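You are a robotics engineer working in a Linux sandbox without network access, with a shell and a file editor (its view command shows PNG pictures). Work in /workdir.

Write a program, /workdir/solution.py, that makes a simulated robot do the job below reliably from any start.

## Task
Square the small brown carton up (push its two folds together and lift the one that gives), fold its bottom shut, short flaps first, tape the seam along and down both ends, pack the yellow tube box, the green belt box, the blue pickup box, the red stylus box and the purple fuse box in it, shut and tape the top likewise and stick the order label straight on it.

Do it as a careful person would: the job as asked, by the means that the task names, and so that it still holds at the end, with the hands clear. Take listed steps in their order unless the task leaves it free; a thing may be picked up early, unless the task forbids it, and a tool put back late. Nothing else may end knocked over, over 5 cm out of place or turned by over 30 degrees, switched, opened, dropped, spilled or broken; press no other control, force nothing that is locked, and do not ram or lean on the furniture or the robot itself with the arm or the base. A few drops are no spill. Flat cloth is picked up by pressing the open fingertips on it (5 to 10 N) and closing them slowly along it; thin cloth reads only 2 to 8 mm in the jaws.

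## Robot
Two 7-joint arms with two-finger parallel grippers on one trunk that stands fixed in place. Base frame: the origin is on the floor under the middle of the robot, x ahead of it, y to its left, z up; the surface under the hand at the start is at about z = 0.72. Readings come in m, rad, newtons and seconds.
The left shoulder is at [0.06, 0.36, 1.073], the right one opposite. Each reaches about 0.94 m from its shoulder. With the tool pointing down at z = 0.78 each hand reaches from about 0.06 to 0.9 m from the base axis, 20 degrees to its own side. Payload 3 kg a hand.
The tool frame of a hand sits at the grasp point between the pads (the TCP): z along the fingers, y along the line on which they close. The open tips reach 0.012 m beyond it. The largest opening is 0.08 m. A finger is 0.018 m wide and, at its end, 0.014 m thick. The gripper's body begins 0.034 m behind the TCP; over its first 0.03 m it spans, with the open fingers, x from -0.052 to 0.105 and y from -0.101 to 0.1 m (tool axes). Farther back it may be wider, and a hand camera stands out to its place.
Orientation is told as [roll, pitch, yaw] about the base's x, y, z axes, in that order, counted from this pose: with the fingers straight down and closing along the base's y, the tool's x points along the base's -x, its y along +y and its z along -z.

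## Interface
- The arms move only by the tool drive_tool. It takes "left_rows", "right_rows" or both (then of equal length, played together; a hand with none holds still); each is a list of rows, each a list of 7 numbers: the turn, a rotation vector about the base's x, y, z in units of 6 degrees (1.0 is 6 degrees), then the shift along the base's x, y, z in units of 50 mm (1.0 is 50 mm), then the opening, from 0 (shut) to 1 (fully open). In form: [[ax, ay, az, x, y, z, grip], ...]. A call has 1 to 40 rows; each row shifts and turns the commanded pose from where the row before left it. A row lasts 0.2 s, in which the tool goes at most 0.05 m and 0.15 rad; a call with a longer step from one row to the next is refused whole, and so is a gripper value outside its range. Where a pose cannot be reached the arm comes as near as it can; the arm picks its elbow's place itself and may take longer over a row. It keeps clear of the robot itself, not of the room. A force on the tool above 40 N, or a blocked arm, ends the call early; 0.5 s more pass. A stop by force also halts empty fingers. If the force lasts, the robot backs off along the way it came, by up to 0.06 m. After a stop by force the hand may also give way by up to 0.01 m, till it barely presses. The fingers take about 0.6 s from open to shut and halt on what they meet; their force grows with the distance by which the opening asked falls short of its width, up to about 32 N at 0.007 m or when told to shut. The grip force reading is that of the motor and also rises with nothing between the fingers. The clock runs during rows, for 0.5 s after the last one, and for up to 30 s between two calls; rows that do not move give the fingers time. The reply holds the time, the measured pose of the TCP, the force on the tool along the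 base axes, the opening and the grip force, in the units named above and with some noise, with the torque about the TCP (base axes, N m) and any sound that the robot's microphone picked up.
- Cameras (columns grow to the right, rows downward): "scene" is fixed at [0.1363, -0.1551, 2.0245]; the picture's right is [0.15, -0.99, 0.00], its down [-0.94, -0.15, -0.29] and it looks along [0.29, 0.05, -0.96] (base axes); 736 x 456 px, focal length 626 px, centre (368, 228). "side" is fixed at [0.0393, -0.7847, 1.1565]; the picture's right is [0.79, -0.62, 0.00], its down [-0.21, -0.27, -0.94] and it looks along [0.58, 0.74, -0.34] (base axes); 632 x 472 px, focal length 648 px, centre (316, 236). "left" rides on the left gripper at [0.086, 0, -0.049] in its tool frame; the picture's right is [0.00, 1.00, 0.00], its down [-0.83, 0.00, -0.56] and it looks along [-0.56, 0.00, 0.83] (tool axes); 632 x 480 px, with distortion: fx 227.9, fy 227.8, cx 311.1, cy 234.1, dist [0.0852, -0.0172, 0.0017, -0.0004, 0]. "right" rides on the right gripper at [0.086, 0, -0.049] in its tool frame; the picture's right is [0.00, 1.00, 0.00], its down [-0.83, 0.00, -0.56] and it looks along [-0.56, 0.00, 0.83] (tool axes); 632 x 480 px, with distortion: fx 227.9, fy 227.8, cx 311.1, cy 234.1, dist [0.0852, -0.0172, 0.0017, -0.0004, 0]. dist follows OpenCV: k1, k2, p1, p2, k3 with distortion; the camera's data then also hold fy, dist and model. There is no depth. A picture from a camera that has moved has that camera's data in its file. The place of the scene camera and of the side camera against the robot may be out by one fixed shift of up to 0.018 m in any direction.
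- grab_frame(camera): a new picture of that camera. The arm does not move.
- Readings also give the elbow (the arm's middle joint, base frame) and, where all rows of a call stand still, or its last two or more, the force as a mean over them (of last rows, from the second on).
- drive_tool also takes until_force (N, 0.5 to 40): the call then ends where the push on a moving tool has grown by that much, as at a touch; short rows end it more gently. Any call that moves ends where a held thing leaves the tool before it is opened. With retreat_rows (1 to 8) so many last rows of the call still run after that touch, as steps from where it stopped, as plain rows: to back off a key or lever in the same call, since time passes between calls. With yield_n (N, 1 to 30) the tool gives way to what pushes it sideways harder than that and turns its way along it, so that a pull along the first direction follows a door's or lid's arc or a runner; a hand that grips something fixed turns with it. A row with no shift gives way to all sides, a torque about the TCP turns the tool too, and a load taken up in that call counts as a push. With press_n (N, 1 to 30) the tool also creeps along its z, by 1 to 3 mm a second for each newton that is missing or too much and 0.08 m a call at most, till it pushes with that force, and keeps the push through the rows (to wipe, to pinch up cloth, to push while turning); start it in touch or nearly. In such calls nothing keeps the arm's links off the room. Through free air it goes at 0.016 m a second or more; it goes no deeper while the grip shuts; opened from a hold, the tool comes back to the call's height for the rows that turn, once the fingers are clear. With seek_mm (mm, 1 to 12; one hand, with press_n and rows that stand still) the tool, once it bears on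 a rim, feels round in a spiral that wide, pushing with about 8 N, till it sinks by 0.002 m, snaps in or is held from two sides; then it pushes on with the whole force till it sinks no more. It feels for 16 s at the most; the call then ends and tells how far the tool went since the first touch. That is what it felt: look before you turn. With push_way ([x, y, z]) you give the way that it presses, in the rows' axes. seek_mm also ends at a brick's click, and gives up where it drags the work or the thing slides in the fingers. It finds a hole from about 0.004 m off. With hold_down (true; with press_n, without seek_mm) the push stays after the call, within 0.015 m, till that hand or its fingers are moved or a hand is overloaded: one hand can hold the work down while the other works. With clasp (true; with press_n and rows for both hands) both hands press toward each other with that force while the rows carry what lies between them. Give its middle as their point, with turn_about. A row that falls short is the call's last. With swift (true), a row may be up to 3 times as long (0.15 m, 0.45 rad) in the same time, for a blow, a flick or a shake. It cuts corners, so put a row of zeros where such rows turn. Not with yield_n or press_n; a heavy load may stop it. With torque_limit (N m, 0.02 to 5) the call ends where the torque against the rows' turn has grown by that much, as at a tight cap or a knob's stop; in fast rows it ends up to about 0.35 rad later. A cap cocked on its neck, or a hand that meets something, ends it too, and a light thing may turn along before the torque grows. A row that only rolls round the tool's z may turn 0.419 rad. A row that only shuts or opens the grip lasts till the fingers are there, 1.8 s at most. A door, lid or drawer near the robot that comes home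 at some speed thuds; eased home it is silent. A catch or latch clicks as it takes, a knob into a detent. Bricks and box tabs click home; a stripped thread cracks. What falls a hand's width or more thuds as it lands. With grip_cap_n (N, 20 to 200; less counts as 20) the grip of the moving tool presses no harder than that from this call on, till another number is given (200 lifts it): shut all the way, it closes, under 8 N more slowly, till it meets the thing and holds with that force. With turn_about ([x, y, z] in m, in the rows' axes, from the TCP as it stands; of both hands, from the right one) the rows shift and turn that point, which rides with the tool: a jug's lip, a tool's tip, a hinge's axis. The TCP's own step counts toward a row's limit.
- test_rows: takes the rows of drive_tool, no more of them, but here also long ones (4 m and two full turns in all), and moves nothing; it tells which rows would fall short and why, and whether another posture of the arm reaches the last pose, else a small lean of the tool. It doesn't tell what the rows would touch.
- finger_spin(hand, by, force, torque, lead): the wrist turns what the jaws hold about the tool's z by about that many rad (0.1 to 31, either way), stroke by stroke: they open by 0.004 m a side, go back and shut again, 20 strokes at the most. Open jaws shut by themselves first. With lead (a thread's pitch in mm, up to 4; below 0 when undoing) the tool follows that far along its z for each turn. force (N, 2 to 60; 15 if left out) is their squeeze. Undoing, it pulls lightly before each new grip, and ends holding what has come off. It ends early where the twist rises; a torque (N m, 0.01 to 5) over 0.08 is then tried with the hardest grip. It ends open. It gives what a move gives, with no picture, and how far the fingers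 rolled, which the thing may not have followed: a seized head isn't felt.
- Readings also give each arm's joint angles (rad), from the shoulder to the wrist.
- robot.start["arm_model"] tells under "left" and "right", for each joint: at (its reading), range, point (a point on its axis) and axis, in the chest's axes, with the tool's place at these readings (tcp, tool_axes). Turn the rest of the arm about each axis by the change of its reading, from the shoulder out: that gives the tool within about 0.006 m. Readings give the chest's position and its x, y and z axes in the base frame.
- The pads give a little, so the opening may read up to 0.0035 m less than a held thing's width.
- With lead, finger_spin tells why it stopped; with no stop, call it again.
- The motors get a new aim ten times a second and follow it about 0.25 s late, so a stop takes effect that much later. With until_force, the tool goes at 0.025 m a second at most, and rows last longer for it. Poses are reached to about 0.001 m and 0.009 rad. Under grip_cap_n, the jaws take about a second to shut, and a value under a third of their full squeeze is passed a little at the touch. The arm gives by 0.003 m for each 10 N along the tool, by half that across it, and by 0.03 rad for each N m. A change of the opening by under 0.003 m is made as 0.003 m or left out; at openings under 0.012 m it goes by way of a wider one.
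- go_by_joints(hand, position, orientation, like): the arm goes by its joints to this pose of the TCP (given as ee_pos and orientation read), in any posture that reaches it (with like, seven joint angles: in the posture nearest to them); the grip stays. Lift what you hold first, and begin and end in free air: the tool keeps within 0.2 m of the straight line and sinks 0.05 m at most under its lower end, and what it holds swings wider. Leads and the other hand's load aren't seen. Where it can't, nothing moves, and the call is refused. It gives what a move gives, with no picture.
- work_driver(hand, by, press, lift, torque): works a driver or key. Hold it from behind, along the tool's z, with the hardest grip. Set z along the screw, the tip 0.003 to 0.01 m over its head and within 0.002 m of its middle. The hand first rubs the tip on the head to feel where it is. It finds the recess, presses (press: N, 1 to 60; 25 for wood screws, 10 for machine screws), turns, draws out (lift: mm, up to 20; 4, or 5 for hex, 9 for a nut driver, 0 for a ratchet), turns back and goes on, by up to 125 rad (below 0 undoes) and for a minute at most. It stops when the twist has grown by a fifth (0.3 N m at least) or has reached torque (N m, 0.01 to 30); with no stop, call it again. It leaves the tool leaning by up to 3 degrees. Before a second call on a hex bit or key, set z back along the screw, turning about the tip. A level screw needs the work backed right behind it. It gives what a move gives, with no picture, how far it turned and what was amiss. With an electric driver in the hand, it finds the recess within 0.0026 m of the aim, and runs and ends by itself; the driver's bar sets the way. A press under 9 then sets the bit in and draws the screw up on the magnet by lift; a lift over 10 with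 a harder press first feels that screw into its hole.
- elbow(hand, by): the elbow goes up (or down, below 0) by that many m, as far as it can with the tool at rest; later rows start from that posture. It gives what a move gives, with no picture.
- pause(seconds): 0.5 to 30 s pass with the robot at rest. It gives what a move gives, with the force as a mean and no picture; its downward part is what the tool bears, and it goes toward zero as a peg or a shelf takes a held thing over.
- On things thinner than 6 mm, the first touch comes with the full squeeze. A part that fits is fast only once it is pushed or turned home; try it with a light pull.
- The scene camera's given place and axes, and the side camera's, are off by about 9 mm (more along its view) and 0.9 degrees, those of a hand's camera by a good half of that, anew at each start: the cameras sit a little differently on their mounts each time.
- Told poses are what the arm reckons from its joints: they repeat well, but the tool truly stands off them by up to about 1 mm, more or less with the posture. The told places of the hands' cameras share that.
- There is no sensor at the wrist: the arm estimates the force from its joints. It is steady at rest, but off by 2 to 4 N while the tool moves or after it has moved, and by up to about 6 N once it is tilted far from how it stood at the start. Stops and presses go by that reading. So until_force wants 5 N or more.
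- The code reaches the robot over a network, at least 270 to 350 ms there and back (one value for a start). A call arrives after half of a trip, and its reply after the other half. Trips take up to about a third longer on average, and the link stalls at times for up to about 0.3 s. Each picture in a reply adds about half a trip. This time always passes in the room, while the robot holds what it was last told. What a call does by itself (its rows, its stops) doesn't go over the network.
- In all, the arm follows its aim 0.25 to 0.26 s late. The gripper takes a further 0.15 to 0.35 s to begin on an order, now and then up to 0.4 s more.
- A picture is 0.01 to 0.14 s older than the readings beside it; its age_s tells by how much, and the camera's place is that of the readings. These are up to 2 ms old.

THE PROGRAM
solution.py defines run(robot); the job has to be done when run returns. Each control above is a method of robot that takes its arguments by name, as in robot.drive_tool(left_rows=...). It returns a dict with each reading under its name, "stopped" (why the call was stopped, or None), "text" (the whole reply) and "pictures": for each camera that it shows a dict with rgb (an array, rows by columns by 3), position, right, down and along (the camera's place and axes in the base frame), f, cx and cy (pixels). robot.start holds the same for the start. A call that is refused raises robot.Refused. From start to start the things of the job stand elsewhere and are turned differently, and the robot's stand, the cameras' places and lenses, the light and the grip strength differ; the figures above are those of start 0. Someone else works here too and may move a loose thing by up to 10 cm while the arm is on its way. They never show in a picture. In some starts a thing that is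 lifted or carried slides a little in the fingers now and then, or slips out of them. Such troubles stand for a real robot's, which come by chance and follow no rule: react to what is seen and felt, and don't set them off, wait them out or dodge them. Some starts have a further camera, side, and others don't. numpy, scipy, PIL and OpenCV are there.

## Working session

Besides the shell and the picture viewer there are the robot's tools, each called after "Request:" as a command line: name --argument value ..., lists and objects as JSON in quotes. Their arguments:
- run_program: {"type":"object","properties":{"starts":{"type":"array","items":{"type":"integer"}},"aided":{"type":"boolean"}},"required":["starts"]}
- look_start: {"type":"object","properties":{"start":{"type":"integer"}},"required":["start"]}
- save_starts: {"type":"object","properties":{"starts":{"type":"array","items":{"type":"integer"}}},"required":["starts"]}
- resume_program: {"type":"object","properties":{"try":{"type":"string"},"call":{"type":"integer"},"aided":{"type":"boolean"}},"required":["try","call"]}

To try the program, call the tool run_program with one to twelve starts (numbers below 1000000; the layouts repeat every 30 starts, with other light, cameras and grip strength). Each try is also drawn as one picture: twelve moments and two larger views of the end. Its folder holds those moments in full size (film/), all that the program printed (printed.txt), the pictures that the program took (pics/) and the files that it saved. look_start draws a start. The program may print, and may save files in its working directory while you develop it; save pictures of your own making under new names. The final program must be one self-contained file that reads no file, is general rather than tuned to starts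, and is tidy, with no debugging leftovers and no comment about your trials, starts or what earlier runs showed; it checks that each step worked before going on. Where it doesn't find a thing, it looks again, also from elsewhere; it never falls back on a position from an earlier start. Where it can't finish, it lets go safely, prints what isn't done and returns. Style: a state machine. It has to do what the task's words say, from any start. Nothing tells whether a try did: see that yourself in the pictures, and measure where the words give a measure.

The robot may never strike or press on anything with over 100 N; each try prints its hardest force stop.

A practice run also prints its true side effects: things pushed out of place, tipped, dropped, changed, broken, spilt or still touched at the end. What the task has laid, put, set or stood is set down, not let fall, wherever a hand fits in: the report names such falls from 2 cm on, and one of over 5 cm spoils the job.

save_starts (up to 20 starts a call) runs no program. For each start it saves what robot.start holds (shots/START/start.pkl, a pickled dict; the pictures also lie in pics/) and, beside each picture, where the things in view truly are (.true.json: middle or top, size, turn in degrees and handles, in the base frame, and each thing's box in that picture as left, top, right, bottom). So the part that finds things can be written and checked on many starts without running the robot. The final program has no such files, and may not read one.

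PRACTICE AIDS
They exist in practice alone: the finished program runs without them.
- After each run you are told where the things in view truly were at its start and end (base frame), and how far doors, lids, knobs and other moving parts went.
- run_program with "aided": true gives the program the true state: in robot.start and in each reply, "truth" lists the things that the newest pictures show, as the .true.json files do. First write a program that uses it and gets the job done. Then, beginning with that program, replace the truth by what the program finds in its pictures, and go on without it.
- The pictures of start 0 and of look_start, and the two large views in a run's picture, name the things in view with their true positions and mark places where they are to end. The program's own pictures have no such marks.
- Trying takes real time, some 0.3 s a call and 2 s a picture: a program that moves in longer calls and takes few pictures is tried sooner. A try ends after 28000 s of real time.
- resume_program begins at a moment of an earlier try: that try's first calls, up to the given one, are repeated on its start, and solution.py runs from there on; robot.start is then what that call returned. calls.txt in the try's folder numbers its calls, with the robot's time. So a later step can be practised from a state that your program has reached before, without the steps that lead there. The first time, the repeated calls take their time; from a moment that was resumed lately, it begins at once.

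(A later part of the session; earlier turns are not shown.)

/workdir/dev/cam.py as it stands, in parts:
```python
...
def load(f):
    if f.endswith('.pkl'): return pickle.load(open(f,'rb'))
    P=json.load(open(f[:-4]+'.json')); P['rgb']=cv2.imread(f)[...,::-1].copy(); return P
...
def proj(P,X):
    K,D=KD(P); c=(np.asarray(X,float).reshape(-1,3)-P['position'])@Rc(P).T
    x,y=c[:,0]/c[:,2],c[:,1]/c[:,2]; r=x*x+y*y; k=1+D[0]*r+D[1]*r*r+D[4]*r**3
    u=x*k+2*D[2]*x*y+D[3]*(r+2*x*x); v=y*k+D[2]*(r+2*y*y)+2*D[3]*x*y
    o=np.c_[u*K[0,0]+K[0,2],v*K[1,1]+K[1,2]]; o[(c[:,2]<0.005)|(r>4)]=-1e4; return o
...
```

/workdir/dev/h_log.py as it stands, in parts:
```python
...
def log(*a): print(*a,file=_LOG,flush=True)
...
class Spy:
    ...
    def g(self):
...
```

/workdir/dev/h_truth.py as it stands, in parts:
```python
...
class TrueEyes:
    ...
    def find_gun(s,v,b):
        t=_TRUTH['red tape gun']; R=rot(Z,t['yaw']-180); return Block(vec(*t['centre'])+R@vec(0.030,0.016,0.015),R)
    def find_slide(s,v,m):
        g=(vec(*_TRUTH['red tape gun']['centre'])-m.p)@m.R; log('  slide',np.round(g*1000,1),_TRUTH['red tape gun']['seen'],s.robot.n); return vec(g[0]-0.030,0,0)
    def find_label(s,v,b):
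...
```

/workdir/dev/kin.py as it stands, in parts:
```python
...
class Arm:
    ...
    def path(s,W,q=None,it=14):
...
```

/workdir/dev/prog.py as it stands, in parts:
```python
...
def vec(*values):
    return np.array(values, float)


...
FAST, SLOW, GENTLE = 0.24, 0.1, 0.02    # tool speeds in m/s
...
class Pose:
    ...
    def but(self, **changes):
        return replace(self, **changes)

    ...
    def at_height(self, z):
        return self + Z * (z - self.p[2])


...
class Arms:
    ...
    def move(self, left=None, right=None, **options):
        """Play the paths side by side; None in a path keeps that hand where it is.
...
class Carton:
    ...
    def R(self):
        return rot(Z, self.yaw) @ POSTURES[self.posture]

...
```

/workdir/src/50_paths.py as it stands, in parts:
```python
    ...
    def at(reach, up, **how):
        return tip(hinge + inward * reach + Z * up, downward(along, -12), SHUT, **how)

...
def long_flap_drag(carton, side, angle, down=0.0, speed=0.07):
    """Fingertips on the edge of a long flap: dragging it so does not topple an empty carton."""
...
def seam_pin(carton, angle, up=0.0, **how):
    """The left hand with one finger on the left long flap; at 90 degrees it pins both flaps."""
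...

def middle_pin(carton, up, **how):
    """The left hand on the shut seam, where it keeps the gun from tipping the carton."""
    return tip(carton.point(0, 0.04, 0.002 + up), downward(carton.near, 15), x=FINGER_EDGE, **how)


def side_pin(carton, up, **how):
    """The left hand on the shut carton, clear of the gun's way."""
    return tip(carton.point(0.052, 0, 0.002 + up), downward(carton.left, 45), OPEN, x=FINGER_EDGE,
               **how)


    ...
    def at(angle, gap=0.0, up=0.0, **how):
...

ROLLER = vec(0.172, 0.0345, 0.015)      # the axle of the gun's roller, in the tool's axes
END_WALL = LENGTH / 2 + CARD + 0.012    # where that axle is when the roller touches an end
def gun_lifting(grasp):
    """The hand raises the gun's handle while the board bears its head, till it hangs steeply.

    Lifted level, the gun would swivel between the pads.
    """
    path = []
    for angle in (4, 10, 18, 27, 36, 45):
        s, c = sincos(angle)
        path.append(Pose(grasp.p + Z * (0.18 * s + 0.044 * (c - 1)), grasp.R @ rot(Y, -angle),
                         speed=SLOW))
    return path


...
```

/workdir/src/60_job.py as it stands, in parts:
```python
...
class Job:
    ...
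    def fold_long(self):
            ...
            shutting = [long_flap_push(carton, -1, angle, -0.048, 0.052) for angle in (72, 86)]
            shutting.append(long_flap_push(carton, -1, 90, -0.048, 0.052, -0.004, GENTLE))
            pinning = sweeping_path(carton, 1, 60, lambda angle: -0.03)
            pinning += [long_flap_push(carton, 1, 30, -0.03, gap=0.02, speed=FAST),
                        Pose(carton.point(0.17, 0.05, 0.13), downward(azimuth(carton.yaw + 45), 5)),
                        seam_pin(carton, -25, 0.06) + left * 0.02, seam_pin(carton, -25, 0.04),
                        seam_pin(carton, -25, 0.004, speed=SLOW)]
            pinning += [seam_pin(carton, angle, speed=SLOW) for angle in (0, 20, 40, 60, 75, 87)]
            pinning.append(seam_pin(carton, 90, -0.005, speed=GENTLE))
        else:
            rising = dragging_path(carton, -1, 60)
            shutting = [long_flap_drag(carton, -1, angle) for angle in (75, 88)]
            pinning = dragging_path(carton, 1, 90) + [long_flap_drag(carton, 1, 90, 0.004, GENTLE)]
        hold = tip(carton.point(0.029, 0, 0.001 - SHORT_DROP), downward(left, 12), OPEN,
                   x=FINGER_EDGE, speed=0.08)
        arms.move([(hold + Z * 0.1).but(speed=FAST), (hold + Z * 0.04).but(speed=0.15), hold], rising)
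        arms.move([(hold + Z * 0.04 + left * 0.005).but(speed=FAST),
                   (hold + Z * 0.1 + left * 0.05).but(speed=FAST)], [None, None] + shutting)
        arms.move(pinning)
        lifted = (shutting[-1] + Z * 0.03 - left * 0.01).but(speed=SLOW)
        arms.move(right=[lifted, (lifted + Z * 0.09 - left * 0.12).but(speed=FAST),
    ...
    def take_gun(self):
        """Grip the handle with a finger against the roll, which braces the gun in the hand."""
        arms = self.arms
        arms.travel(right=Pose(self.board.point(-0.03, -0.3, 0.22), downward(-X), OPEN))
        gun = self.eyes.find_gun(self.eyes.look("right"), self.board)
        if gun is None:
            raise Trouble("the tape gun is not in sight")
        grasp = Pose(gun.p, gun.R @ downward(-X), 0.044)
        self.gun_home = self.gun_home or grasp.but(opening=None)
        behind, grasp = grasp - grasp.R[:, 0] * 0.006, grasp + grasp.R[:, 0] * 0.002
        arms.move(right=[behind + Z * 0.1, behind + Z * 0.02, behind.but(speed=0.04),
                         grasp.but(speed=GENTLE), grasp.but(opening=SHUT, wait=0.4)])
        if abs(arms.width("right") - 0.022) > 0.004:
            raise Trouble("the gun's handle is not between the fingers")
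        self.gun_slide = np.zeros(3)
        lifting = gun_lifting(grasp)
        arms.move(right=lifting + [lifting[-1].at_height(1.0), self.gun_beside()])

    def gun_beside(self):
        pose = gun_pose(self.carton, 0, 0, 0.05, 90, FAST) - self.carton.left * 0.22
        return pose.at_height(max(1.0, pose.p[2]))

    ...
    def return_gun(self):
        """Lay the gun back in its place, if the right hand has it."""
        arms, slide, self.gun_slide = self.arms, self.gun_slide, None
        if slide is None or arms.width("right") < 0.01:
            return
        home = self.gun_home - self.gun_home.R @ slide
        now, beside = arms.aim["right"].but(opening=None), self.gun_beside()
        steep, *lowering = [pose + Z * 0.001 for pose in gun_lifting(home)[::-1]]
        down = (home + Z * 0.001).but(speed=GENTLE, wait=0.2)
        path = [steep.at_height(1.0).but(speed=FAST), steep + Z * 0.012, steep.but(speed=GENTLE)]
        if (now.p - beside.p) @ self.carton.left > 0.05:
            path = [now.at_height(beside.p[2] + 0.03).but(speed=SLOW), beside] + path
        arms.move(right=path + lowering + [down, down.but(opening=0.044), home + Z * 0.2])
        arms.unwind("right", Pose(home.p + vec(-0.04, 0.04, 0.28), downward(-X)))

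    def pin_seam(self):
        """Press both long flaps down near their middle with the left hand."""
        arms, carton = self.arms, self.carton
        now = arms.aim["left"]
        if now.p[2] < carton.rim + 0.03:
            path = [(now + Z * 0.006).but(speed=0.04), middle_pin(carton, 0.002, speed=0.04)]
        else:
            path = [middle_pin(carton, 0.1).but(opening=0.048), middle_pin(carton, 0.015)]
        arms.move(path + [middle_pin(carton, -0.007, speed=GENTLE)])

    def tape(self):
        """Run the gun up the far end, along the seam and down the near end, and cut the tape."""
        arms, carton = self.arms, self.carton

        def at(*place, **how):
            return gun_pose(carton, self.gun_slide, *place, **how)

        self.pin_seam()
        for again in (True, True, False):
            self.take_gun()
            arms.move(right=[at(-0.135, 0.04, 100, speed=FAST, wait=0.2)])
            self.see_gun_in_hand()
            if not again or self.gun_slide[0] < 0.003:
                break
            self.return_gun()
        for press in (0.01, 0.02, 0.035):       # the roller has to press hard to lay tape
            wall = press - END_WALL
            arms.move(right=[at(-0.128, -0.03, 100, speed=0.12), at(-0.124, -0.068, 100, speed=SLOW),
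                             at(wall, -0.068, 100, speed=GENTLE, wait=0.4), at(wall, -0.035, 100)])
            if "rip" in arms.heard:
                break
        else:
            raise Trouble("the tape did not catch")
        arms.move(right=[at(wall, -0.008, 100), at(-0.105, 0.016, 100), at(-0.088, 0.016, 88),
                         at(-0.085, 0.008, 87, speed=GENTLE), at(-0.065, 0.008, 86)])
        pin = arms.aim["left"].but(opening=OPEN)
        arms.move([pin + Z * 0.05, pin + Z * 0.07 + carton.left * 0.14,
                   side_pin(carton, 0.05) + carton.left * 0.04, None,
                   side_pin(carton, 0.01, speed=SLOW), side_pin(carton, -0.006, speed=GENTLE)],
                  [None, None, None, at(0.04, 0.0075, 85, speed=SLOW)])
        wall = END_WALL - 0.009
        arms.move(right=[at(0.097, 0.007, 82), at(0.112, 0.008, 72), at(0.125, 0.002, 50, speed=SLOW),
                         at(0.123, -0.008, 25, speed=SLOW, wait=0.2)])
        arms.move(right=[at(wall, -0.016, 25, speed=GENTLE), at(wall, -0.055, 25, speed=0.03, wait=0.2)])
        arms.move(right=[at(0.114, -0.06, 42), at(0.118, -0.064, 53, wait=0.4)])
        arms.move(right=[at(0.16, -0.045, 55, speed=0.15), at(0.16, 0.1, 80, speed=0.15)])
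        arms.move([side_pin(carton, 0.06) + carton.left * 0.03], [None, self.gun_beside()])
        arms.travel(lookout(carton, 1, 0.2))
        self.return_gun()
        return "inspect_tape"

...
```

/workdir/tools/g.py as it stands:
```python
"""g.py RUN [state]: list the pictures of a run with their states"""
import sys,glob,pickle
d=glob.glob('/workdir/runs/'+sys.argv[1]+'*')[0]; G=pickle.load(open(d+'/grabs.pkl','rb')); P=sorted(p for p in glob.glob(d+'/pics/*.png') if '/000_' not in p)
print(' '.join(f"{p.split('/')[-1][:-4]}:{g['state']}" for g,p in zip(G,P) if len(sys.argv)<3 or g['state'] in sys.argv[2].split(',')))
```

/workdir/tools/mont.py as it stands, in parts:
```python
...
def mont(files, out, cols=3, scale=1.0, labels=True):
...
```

```bash
cd /workdir; python3 - <<'E'
p='src/50_paths.py'; s=open(p).read()
a=s.index('def middle_pin'); b=s.index('def side_pin'); s=s[:a]+s[b:]
s=s.replace("ROLLER = vec(0.172,","ROLLER = vec(0.17,").replace("for angle in (4, 10, 18, 27, 36, 45):","for angle in (4, 10, 18, 27, 35):").replace("(0.18 * s + 0.044","(0.178 * s + 0.044")
open(p,'w').write(s)
p='src/60_job.py'; s=open(p).read()
a=s.index('    def pin_seam(self):'); b=s.index('    def tape(self):'); s=s[:a]+s[b:]
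s=s.replace('''        self.pin_seam()
''','''        if arms.aim["left"].p[2] > carton.rim + 0.04:
            arms.move([seam_pin(carton, 90, 0.1), seam_pin(carton, 90, 0.015),
                       seam_pin(carton, 90, -0.007, speed=GENTLE)])
''')
s=s.replace("seam_pin(carton, 90, -0.005, speed=GENTLE)","seam_pin(carton, 90, -0.007, speed=GENTLE)").replace("long_flap_drag(carton, 1, 90, 0.004, GENTLE)","long_flap_drag(carton, 1, 90, 0.0065, GENTLE)")
s=s.replace("behind, grasp = grasp - grasp.R[:, 0] * 0.006, grasp + grasp.R[:, 0] * 0.002","behind, grasp = grasp - grasp.R[:, 0] * 0.008, grasp + grasp.R[:, 0] * 0.001")
s=s.replace("lifting + [lifting[-1].at_height(1.0), self.gun_beside()]","lifting + [lifting[-1].at_height(1.0) + X * 0.02, self.gun_beside()]")
s=s.replace("path = [steep.at_height(1.0).but(speed=FAST), steep + Z * 0.012, steep.but(speed=GENTLE)]","path = [steep.at_height(1.0).but(speed=FAST) + X * 0.02, steep + Z * 0.012,\n                steep.but(speed=GENTLE)]")
s=s.replace("for press in (0.01, 0.02, 0.035): ","for press in (0.014, 0.025, 0.04):")
s=s.replace("at(-0.085, 0.008, 87, speed=GENTLE), at(-0.065, 0.008, 86)])","at(-0.085, 0.009, 87, speed=GENTLE), at(-0.05, 0.009, 86)])").replace("at(0.04, 0.0075, 85, speed=SLOW)","at(0.04, 0.0085, 85, speed=SLOW)")
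s=s.replace("at(0.097, 0.007, 82), at(0.112, 0.008, 72), at(0.125, 0.002, 50, speed=SLOW),\n                         at(0.123, -0.008, 25, speed=SLOW, wait=0.2)]","at(0.097, 0.008, 82), at(0.112, 0.009, 72), at(0.125, 0.002, 52, speed=SLOW),\n                         at(0.123, -0.012, 30, speed=SLOW, wait=0.2)]")
s=s.replace("""        arms.move(right=[at(wall, -0.016, 25, speed=GENTLE), at(wall, -0.055, 25, speed=0.03, wait=0.2)])
        arms.move(right=[at(0.114, -0.06, 42), at(0.118, -0.064, 53, wait=0.4)])
        arms.move(right=[at(0.16, -0.045, 55, speed=0.15), at(0.16, 0.1, 80, speed=0.15)])
""","""        arms.move(right=[at(wall, -0.02, 30, speed=GENTLE), at(wall, -0.057, 30, speed=0.03, wait=0.2)])
        arms.move(right=[at(0.114, -0.061, 44), at(0.118, -0.064, 53, wait=0.4)])
        arms.move(right=[at(0.16, -0.045, 55, speed=0.15), at(0.16, 0.1, 80, speed=0.15)])
""")
open(p,'w').write(s)
p='dev/h_truth.py'; s=open(p).read(); s=s.replace("R@vec(0.030,0.016","R@vec(0.028,0.016").replace("g[0]-0.030","g[0]-0.028"); open(p,'w').write(s)
E
python3 tools/g.py 057_start3 survey,assess,fold_long,pack; P=runs/057_start3/pics; python3 - <<'E'
import glob,pickle,cv2,sys
sys.path.insert(0,'/workdir'); from tools.mont import mont
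d='/workdir/runs/057_start3'; G=pickle.load(open(d+'/grabs.pkl','rb')); P=sorted(p for p in glob.glob(d+'/pics/*.png') if '/000_' not in p)
S=[p for g,p in zip(G,P) if g['state'] in('survey','assess','fold_long') and g['cam']!='scene']
ims=[]
for p in S:
    i=cv2.imread(p)[:430][::-1,::-1].copy(); cv2.putText(i,p.split('/')[-1][:-4],(5,25),0,0.9,(0,255,255),2); ims.append(i)
print(len(ims)); mont(ims[:25],'/workdir/v/a.png',5,0.6)
E
```

```text
002_scene:survey 003_left:survey 004_right:survey 006_scene:survey 007_left:survey 008_right:survey 010_scene:survey 011_left:survey 012_right:survey 030_scene:assess 031_left:assess 032_right:assess 043_scene:assess 044_left:assess 045_right:assess 053_scene:assess 054_left:assess 055_right:assess 062_scene:assess 063_left:assess 064_right:assess 071_right:fold_long 109_scene:assess 110_left:assess 111_right:assess 116_scene:assess 117_left:assess 118_right:assess 122_left:pack 129_scene:pack 130_right:pack 131_left:pack 135_left:pack 138_left:pack 145_scene:pack 146_right:pack 147_left:pack 151_left:pack 154_left:pack 161_scene:pack 162_right:pack 163_left:pack 167_left:pack 170_left:pack 177_scene:pack 178_right:pack 179_left:pack 183_left:pack 186_left:pack 193_scene:pack 194_right:pack 195_left:pack 199_left:pack 201_scene:assess 202_left:assess 203_right:assess 209_scene:assess 210_left:assess 211_right:assess 218_right:fold_long 230_scene:assess 231_left:assess 232_right:assess 237_scene:fold_long 238_left:fold_long 239_right:fold_long
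28
```

View /workdir/v/a.png

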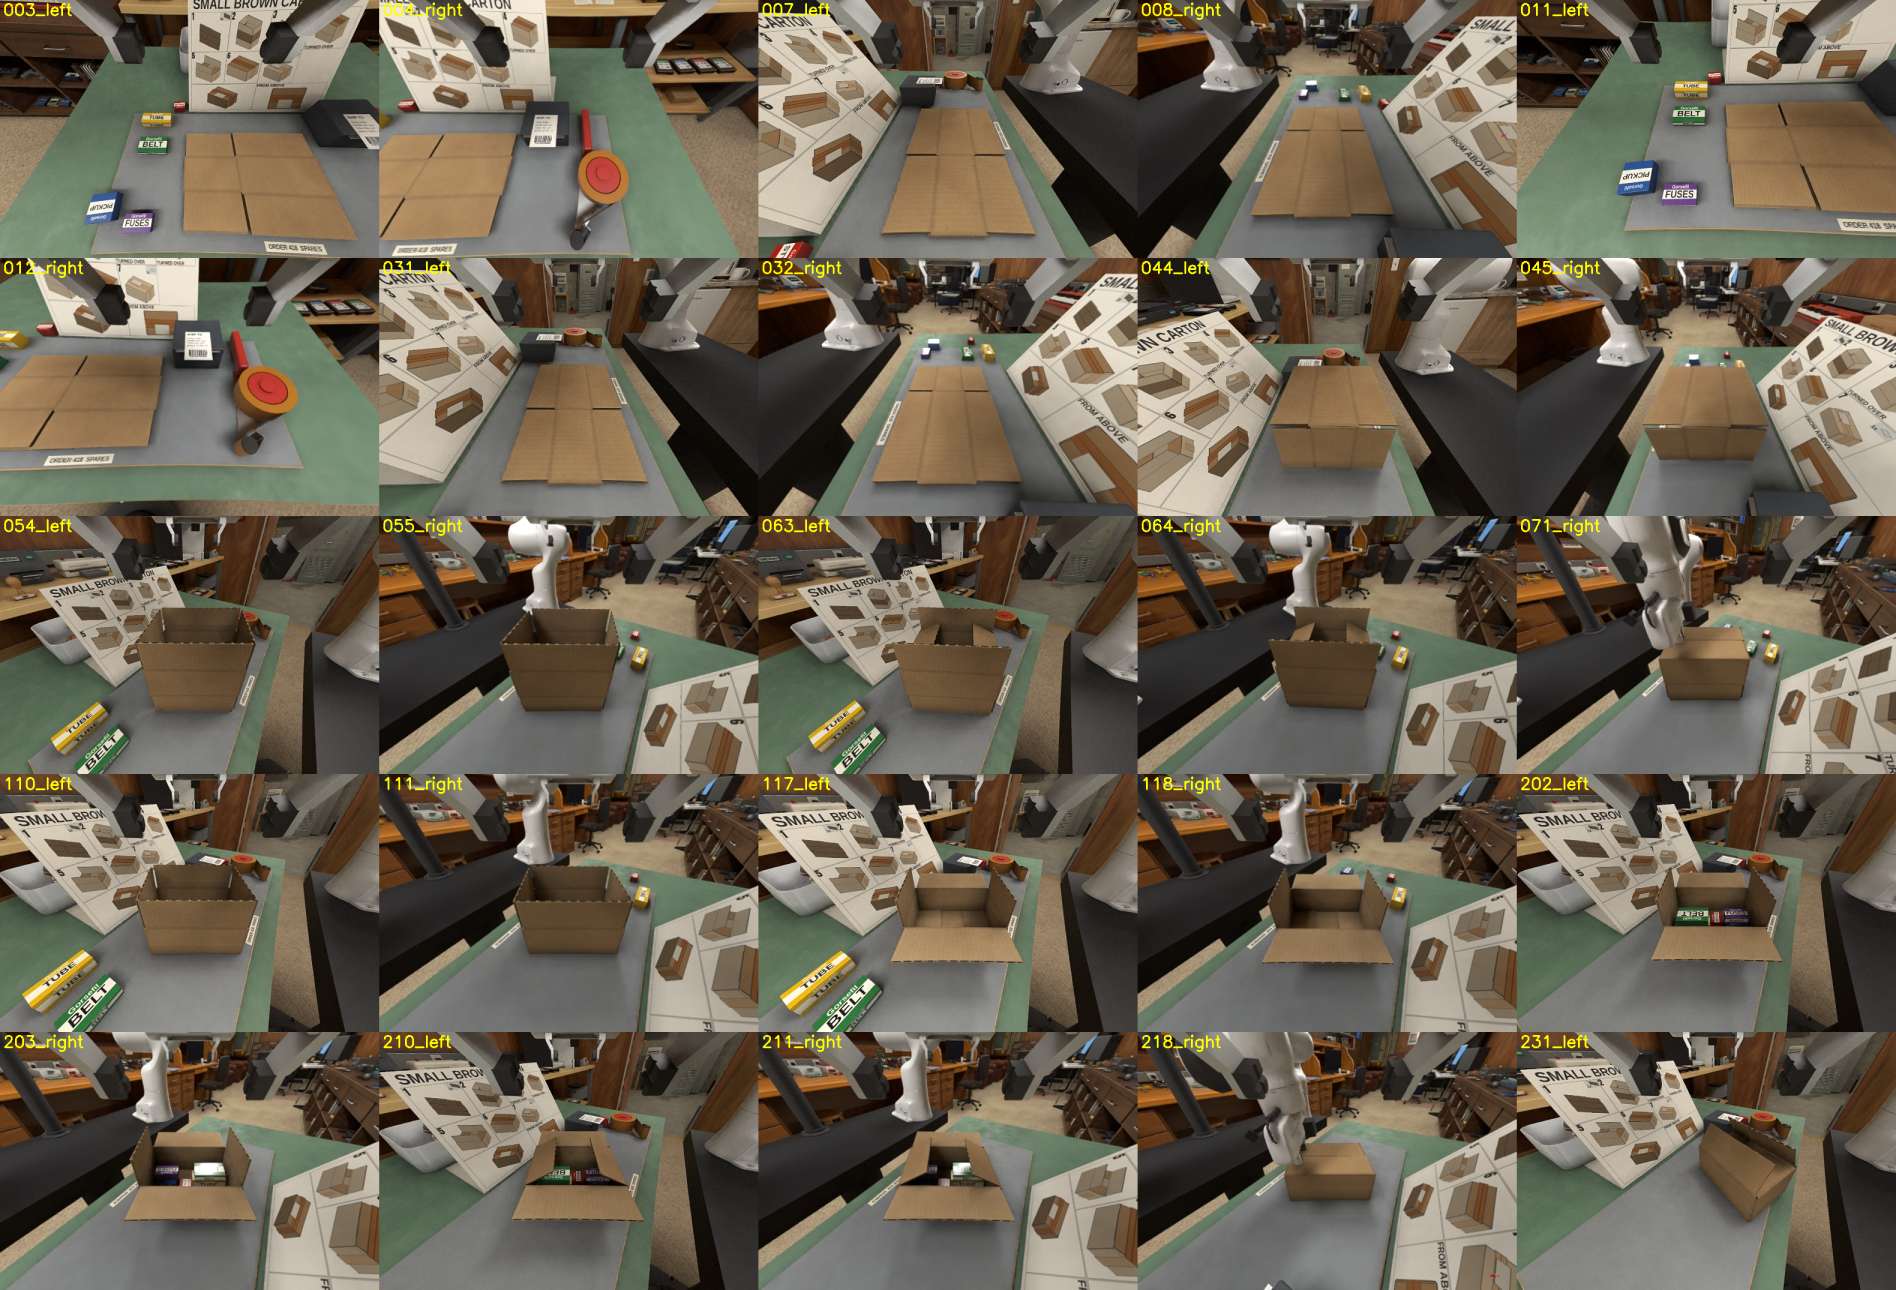

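```bash
cd /workdir; cat > dev/data.py <<'E'
"""Recorded pictures with the truth at that time."""
import sys,glob,pickle,json,cv2,numpy as np
def pic(p):
    P=json.load(open(p[:-4]+'.json')); P['rgb']=cv2.imread(p)[...,::-1].copy(); return P
def grabs(d):
    G=pickle.load(open(d+'/grabs.pkl','rb')); P=sorted(p for p in glob.glob(d+'/pics/*.png') if '/000_' not in p)
    for g,p in zip(G,P): g['path']=p; assert p.endswith(g['cam']+'.png'),(p,g['cam'])
    return [g for g in G if 'path' in g]
def runs(*pre): return [d for p in pre for d in sorted(glob.glob('/workdir/runs/'+p+'*'))]
E
cat runs/057_start3/pics/003_left.json; echo; ls shots/0 shots/0/pics; python3 - <<'E'
import sys; sys.path.insert(0,'dev')
from data import *; from cam import proj,ortho,hcat
import numpy as np
def med(P,pts):
    uv=np.round(proj(P,pts)).astype(int); ok=(uv[:,0]>0)&(uv[:,0]<632)&(uv[:,1]>0)&(uv[:,1]<300)
    if ok.sum()<5: return np.full(3,np.nan)
    c=np.median(P['rgb'][uv[ok,1],uv[ok,0]].astype(float),0); return np.array([np.log(c[0]/c[1]),np.log(c[1]/c[2]),c[1]/100])
def grid(B,x0,x1,y0,y1,z): return np.array([(B[0]+x,B[1]+y,z) for x in np.linspace(x0,x1,12) for y in np.linspace(y0,y1,12)])
np.set_printoptions(precision=2,suppress=True,linewidth=200)
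seen=set()
for d in runs('057','059','060'):
    if d.split('_')[-1] in seen: continue
    seen.add(d.split('_')[-1])
    G=[g for g in grabs(d) if g['state']=='survey' and g['cam']!='scene']; B=G[-1]['truth']['packing job board']['centre']
    for g in (G[0],G[1],G[2],G[3]):
        P=pic(g['path']); s=1 if g['cam']=='left' else -1
        print(d[-7:],g['cam'][0],'board',med(P,grid(B,-0.15,0.15,0.23,0.38,0.73) if s>0 else grid(B,-0.15,0.02,-0.28,-0.13,0.73)),'table',med(P,grid(B,-0.15,0.3,0.43*s,0.6*s,0.72)),'carton',med(P,grid(B,-0.12,0.07,-0.1,0.2,0.74)))
G=[g for g in grabs('/workdir/runs/057_start26') if g['state']=='survey' and g['cam']!='scene']
z=lambda k,x,y: cv2.resize(cv2.imread(G[k]['path'])[y:y+130,x:x+200],None,fx=3,fy=3,interpolation=cv2.INTER_CUBIC)
cv2.imwrite('v/a.png',np.vstack([np.hstack([z(4,400,0),z(4,150,0),z(5,60,0)]),np.hstack([z(2,170,20),z(3,300,20),z(3,170,200)])]))
E
```

```text
{"position": [0.3531, 0.1397, 1.1088], "right": [-0.0027, 1.0, -0.0013], "down": [0.8274, 0.003, 0.5616], "along": [0.5616, 0.0005, -0.8274], "f": 227.9, "cx": 311.1, "cy": 234.1, "fy": 227.8, "dist": [0.0852, -0.0172, 0.0017, -0.0004, 0], "model": "radial", "age_s": 0.034}
shots/0:
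pics
start.pkl

shots/0/pics:
000_left.json
000_left.png
000_left.true.json
000_right.json
000_right.png
000_right.true.json
000_scene.json
000_scene.png
000_scene.true.json
000_side.json
000_side.png
000_side.true.json
_start1 l board [0.07 0.08 1.6 ] table [-0.12  0.3   1.59] carton [0.29 0.46 1.59]
_start1 r board [0.06 0.06 1.05] table [-0.13  0.27  1.35] carton [0.27 0.43 1.38]
_start1 l board [0.07 0.09 1.4 ] table [nan nan nan] carton [0.3  0.46 1.31]
_start1 r board [0.04 0.06 1.26] table [nan nan nan] carton [0.29 0.45 1.08]
start12 l board [0.06 0.06 1.22] table [-0.14  0.26  1.27] carton [0.28 0.43 1.23]
start12 r board [0.06 0.09 0.98] table [-0.12  0.28  1.38] carton [0.29 0.45 1.22]
start12 l board [0.05 0.06 1.35] table [nan nan nan] carton [0.29 0.43 1.2 ]
start12 r board [0.05 0.08 1.27] table [nan nan nan] carton [0.29 0.45 1.18]
start18 l board [0.02 0.02 1.45] table [-0.16  0.23  1.48] carton [0.23 0.41 1.43]
start18 r board [0.01 0.03 1.74] table [-0.14  0.22  1.6 ] carton [0.23 0.4  1.46]
start18 l board [0.   0.05 1.23] table [nan nan nan] carton [0.24 0.41 1.25]
start18 r board [0.02 0.02 1.69] table [nan nan nan] carton [0.24 0.4  1.44]
start26 l board [0.01 0.06 1.21] table [-0.17  0.25  1.2 ] carton [0.24 0.41 1.2 ]
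start26 r board [0.02 0.04 1.09] table [-0.17  0.25  1.31] carton [0.25 0.41 1.18]
start26 l board [0.02 0.06 1.29] table [nan nan nan] carton [0.25 0.42 1.17]
start26 r board [0.02 0.05 1.26] table [nan nan nan] carton [0.25 0.41 1.21]
_start3 l board [0.03 0.04 1.24] table [-0.18  0.22  1.15] carton [0.25 0.39 1.2 ]
_start3 r board [-0.01  0.    1.36] table [-0.18  0.2   1.33] carton [0.23 0.37 1.36]
_start3 l board [-0.    0.02  1.35] table [nan nan nan] carton [0.26 0.4  1.14]
_start3 r board [-0.01  0.    1.1 ] table [nan nan nan] carton [0.24 0.36 1.12]
_start6 l board [0.02 0.07 1.27] table [-0.17  0.27  1.32] carton [0.26 0.43 1.09]
_start6 r board [-0.06  0.01  1.21] table [-0.25  0.21  1.2 ] carton [0.2  0.4  1.05]
_start6 l board [0.02 0.06 1.17] table [nan nan nan] carton [0.27 0.42 1.08]
_start6 r board [-0.06  0.01  1.18] table [nan nan nan] carton [0.22 0.39 1.  ]
start13 l board [0.   0.1  1.04] table [-0.19  0.31  1.02] carton [0.27 0.48 0.92]
start13 r board [0.05 0.14 1.05] table [-0.13  0.35  1.32] carton [0.31 0.52 1.02]
start13 l board [0.01 0.1  0.97] table [nan nan nan] carton [0.26 0.49 0.94]
start13 r board [0.05 0.14 1.25] table [nan nan nan] carton [0.3  0.53 1.06]
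_start4 l board [0.04 0.12 1.51] table [-0.13  0.29  1.51] carton [0.28 0.42 1.22]
_start4 r board [0.05 0.06 1.3 ] table [-0.14  0.27  1.5 ] carton [0.28 0.42 1.09]
_start4 l board [0.06 0.09 1.41] table [nan nan nan] carton [0.27 0.43 1.28]
_start4 r board [0.05 0.06 1.12] table [nan nan nan] carton [0.26 0.44 1.13]
start42 l board [0.05 0.09 1.18] table [-0.16  0.28  1.2 ] carton [0.27 0.45 1.18]
start42 r board [0.02 0.08 0.92] table [-0.16  0.28  1.28] carton [0.25 0.45 1.18]
start42 l board [0.03 0.09 1.27] table [nan nan nan] carton [0.28 0.44 1.14]
start42 r board [0.01 0.07 1.14] table [nan nan nan] carton [0.26 0.44 1.07]
```

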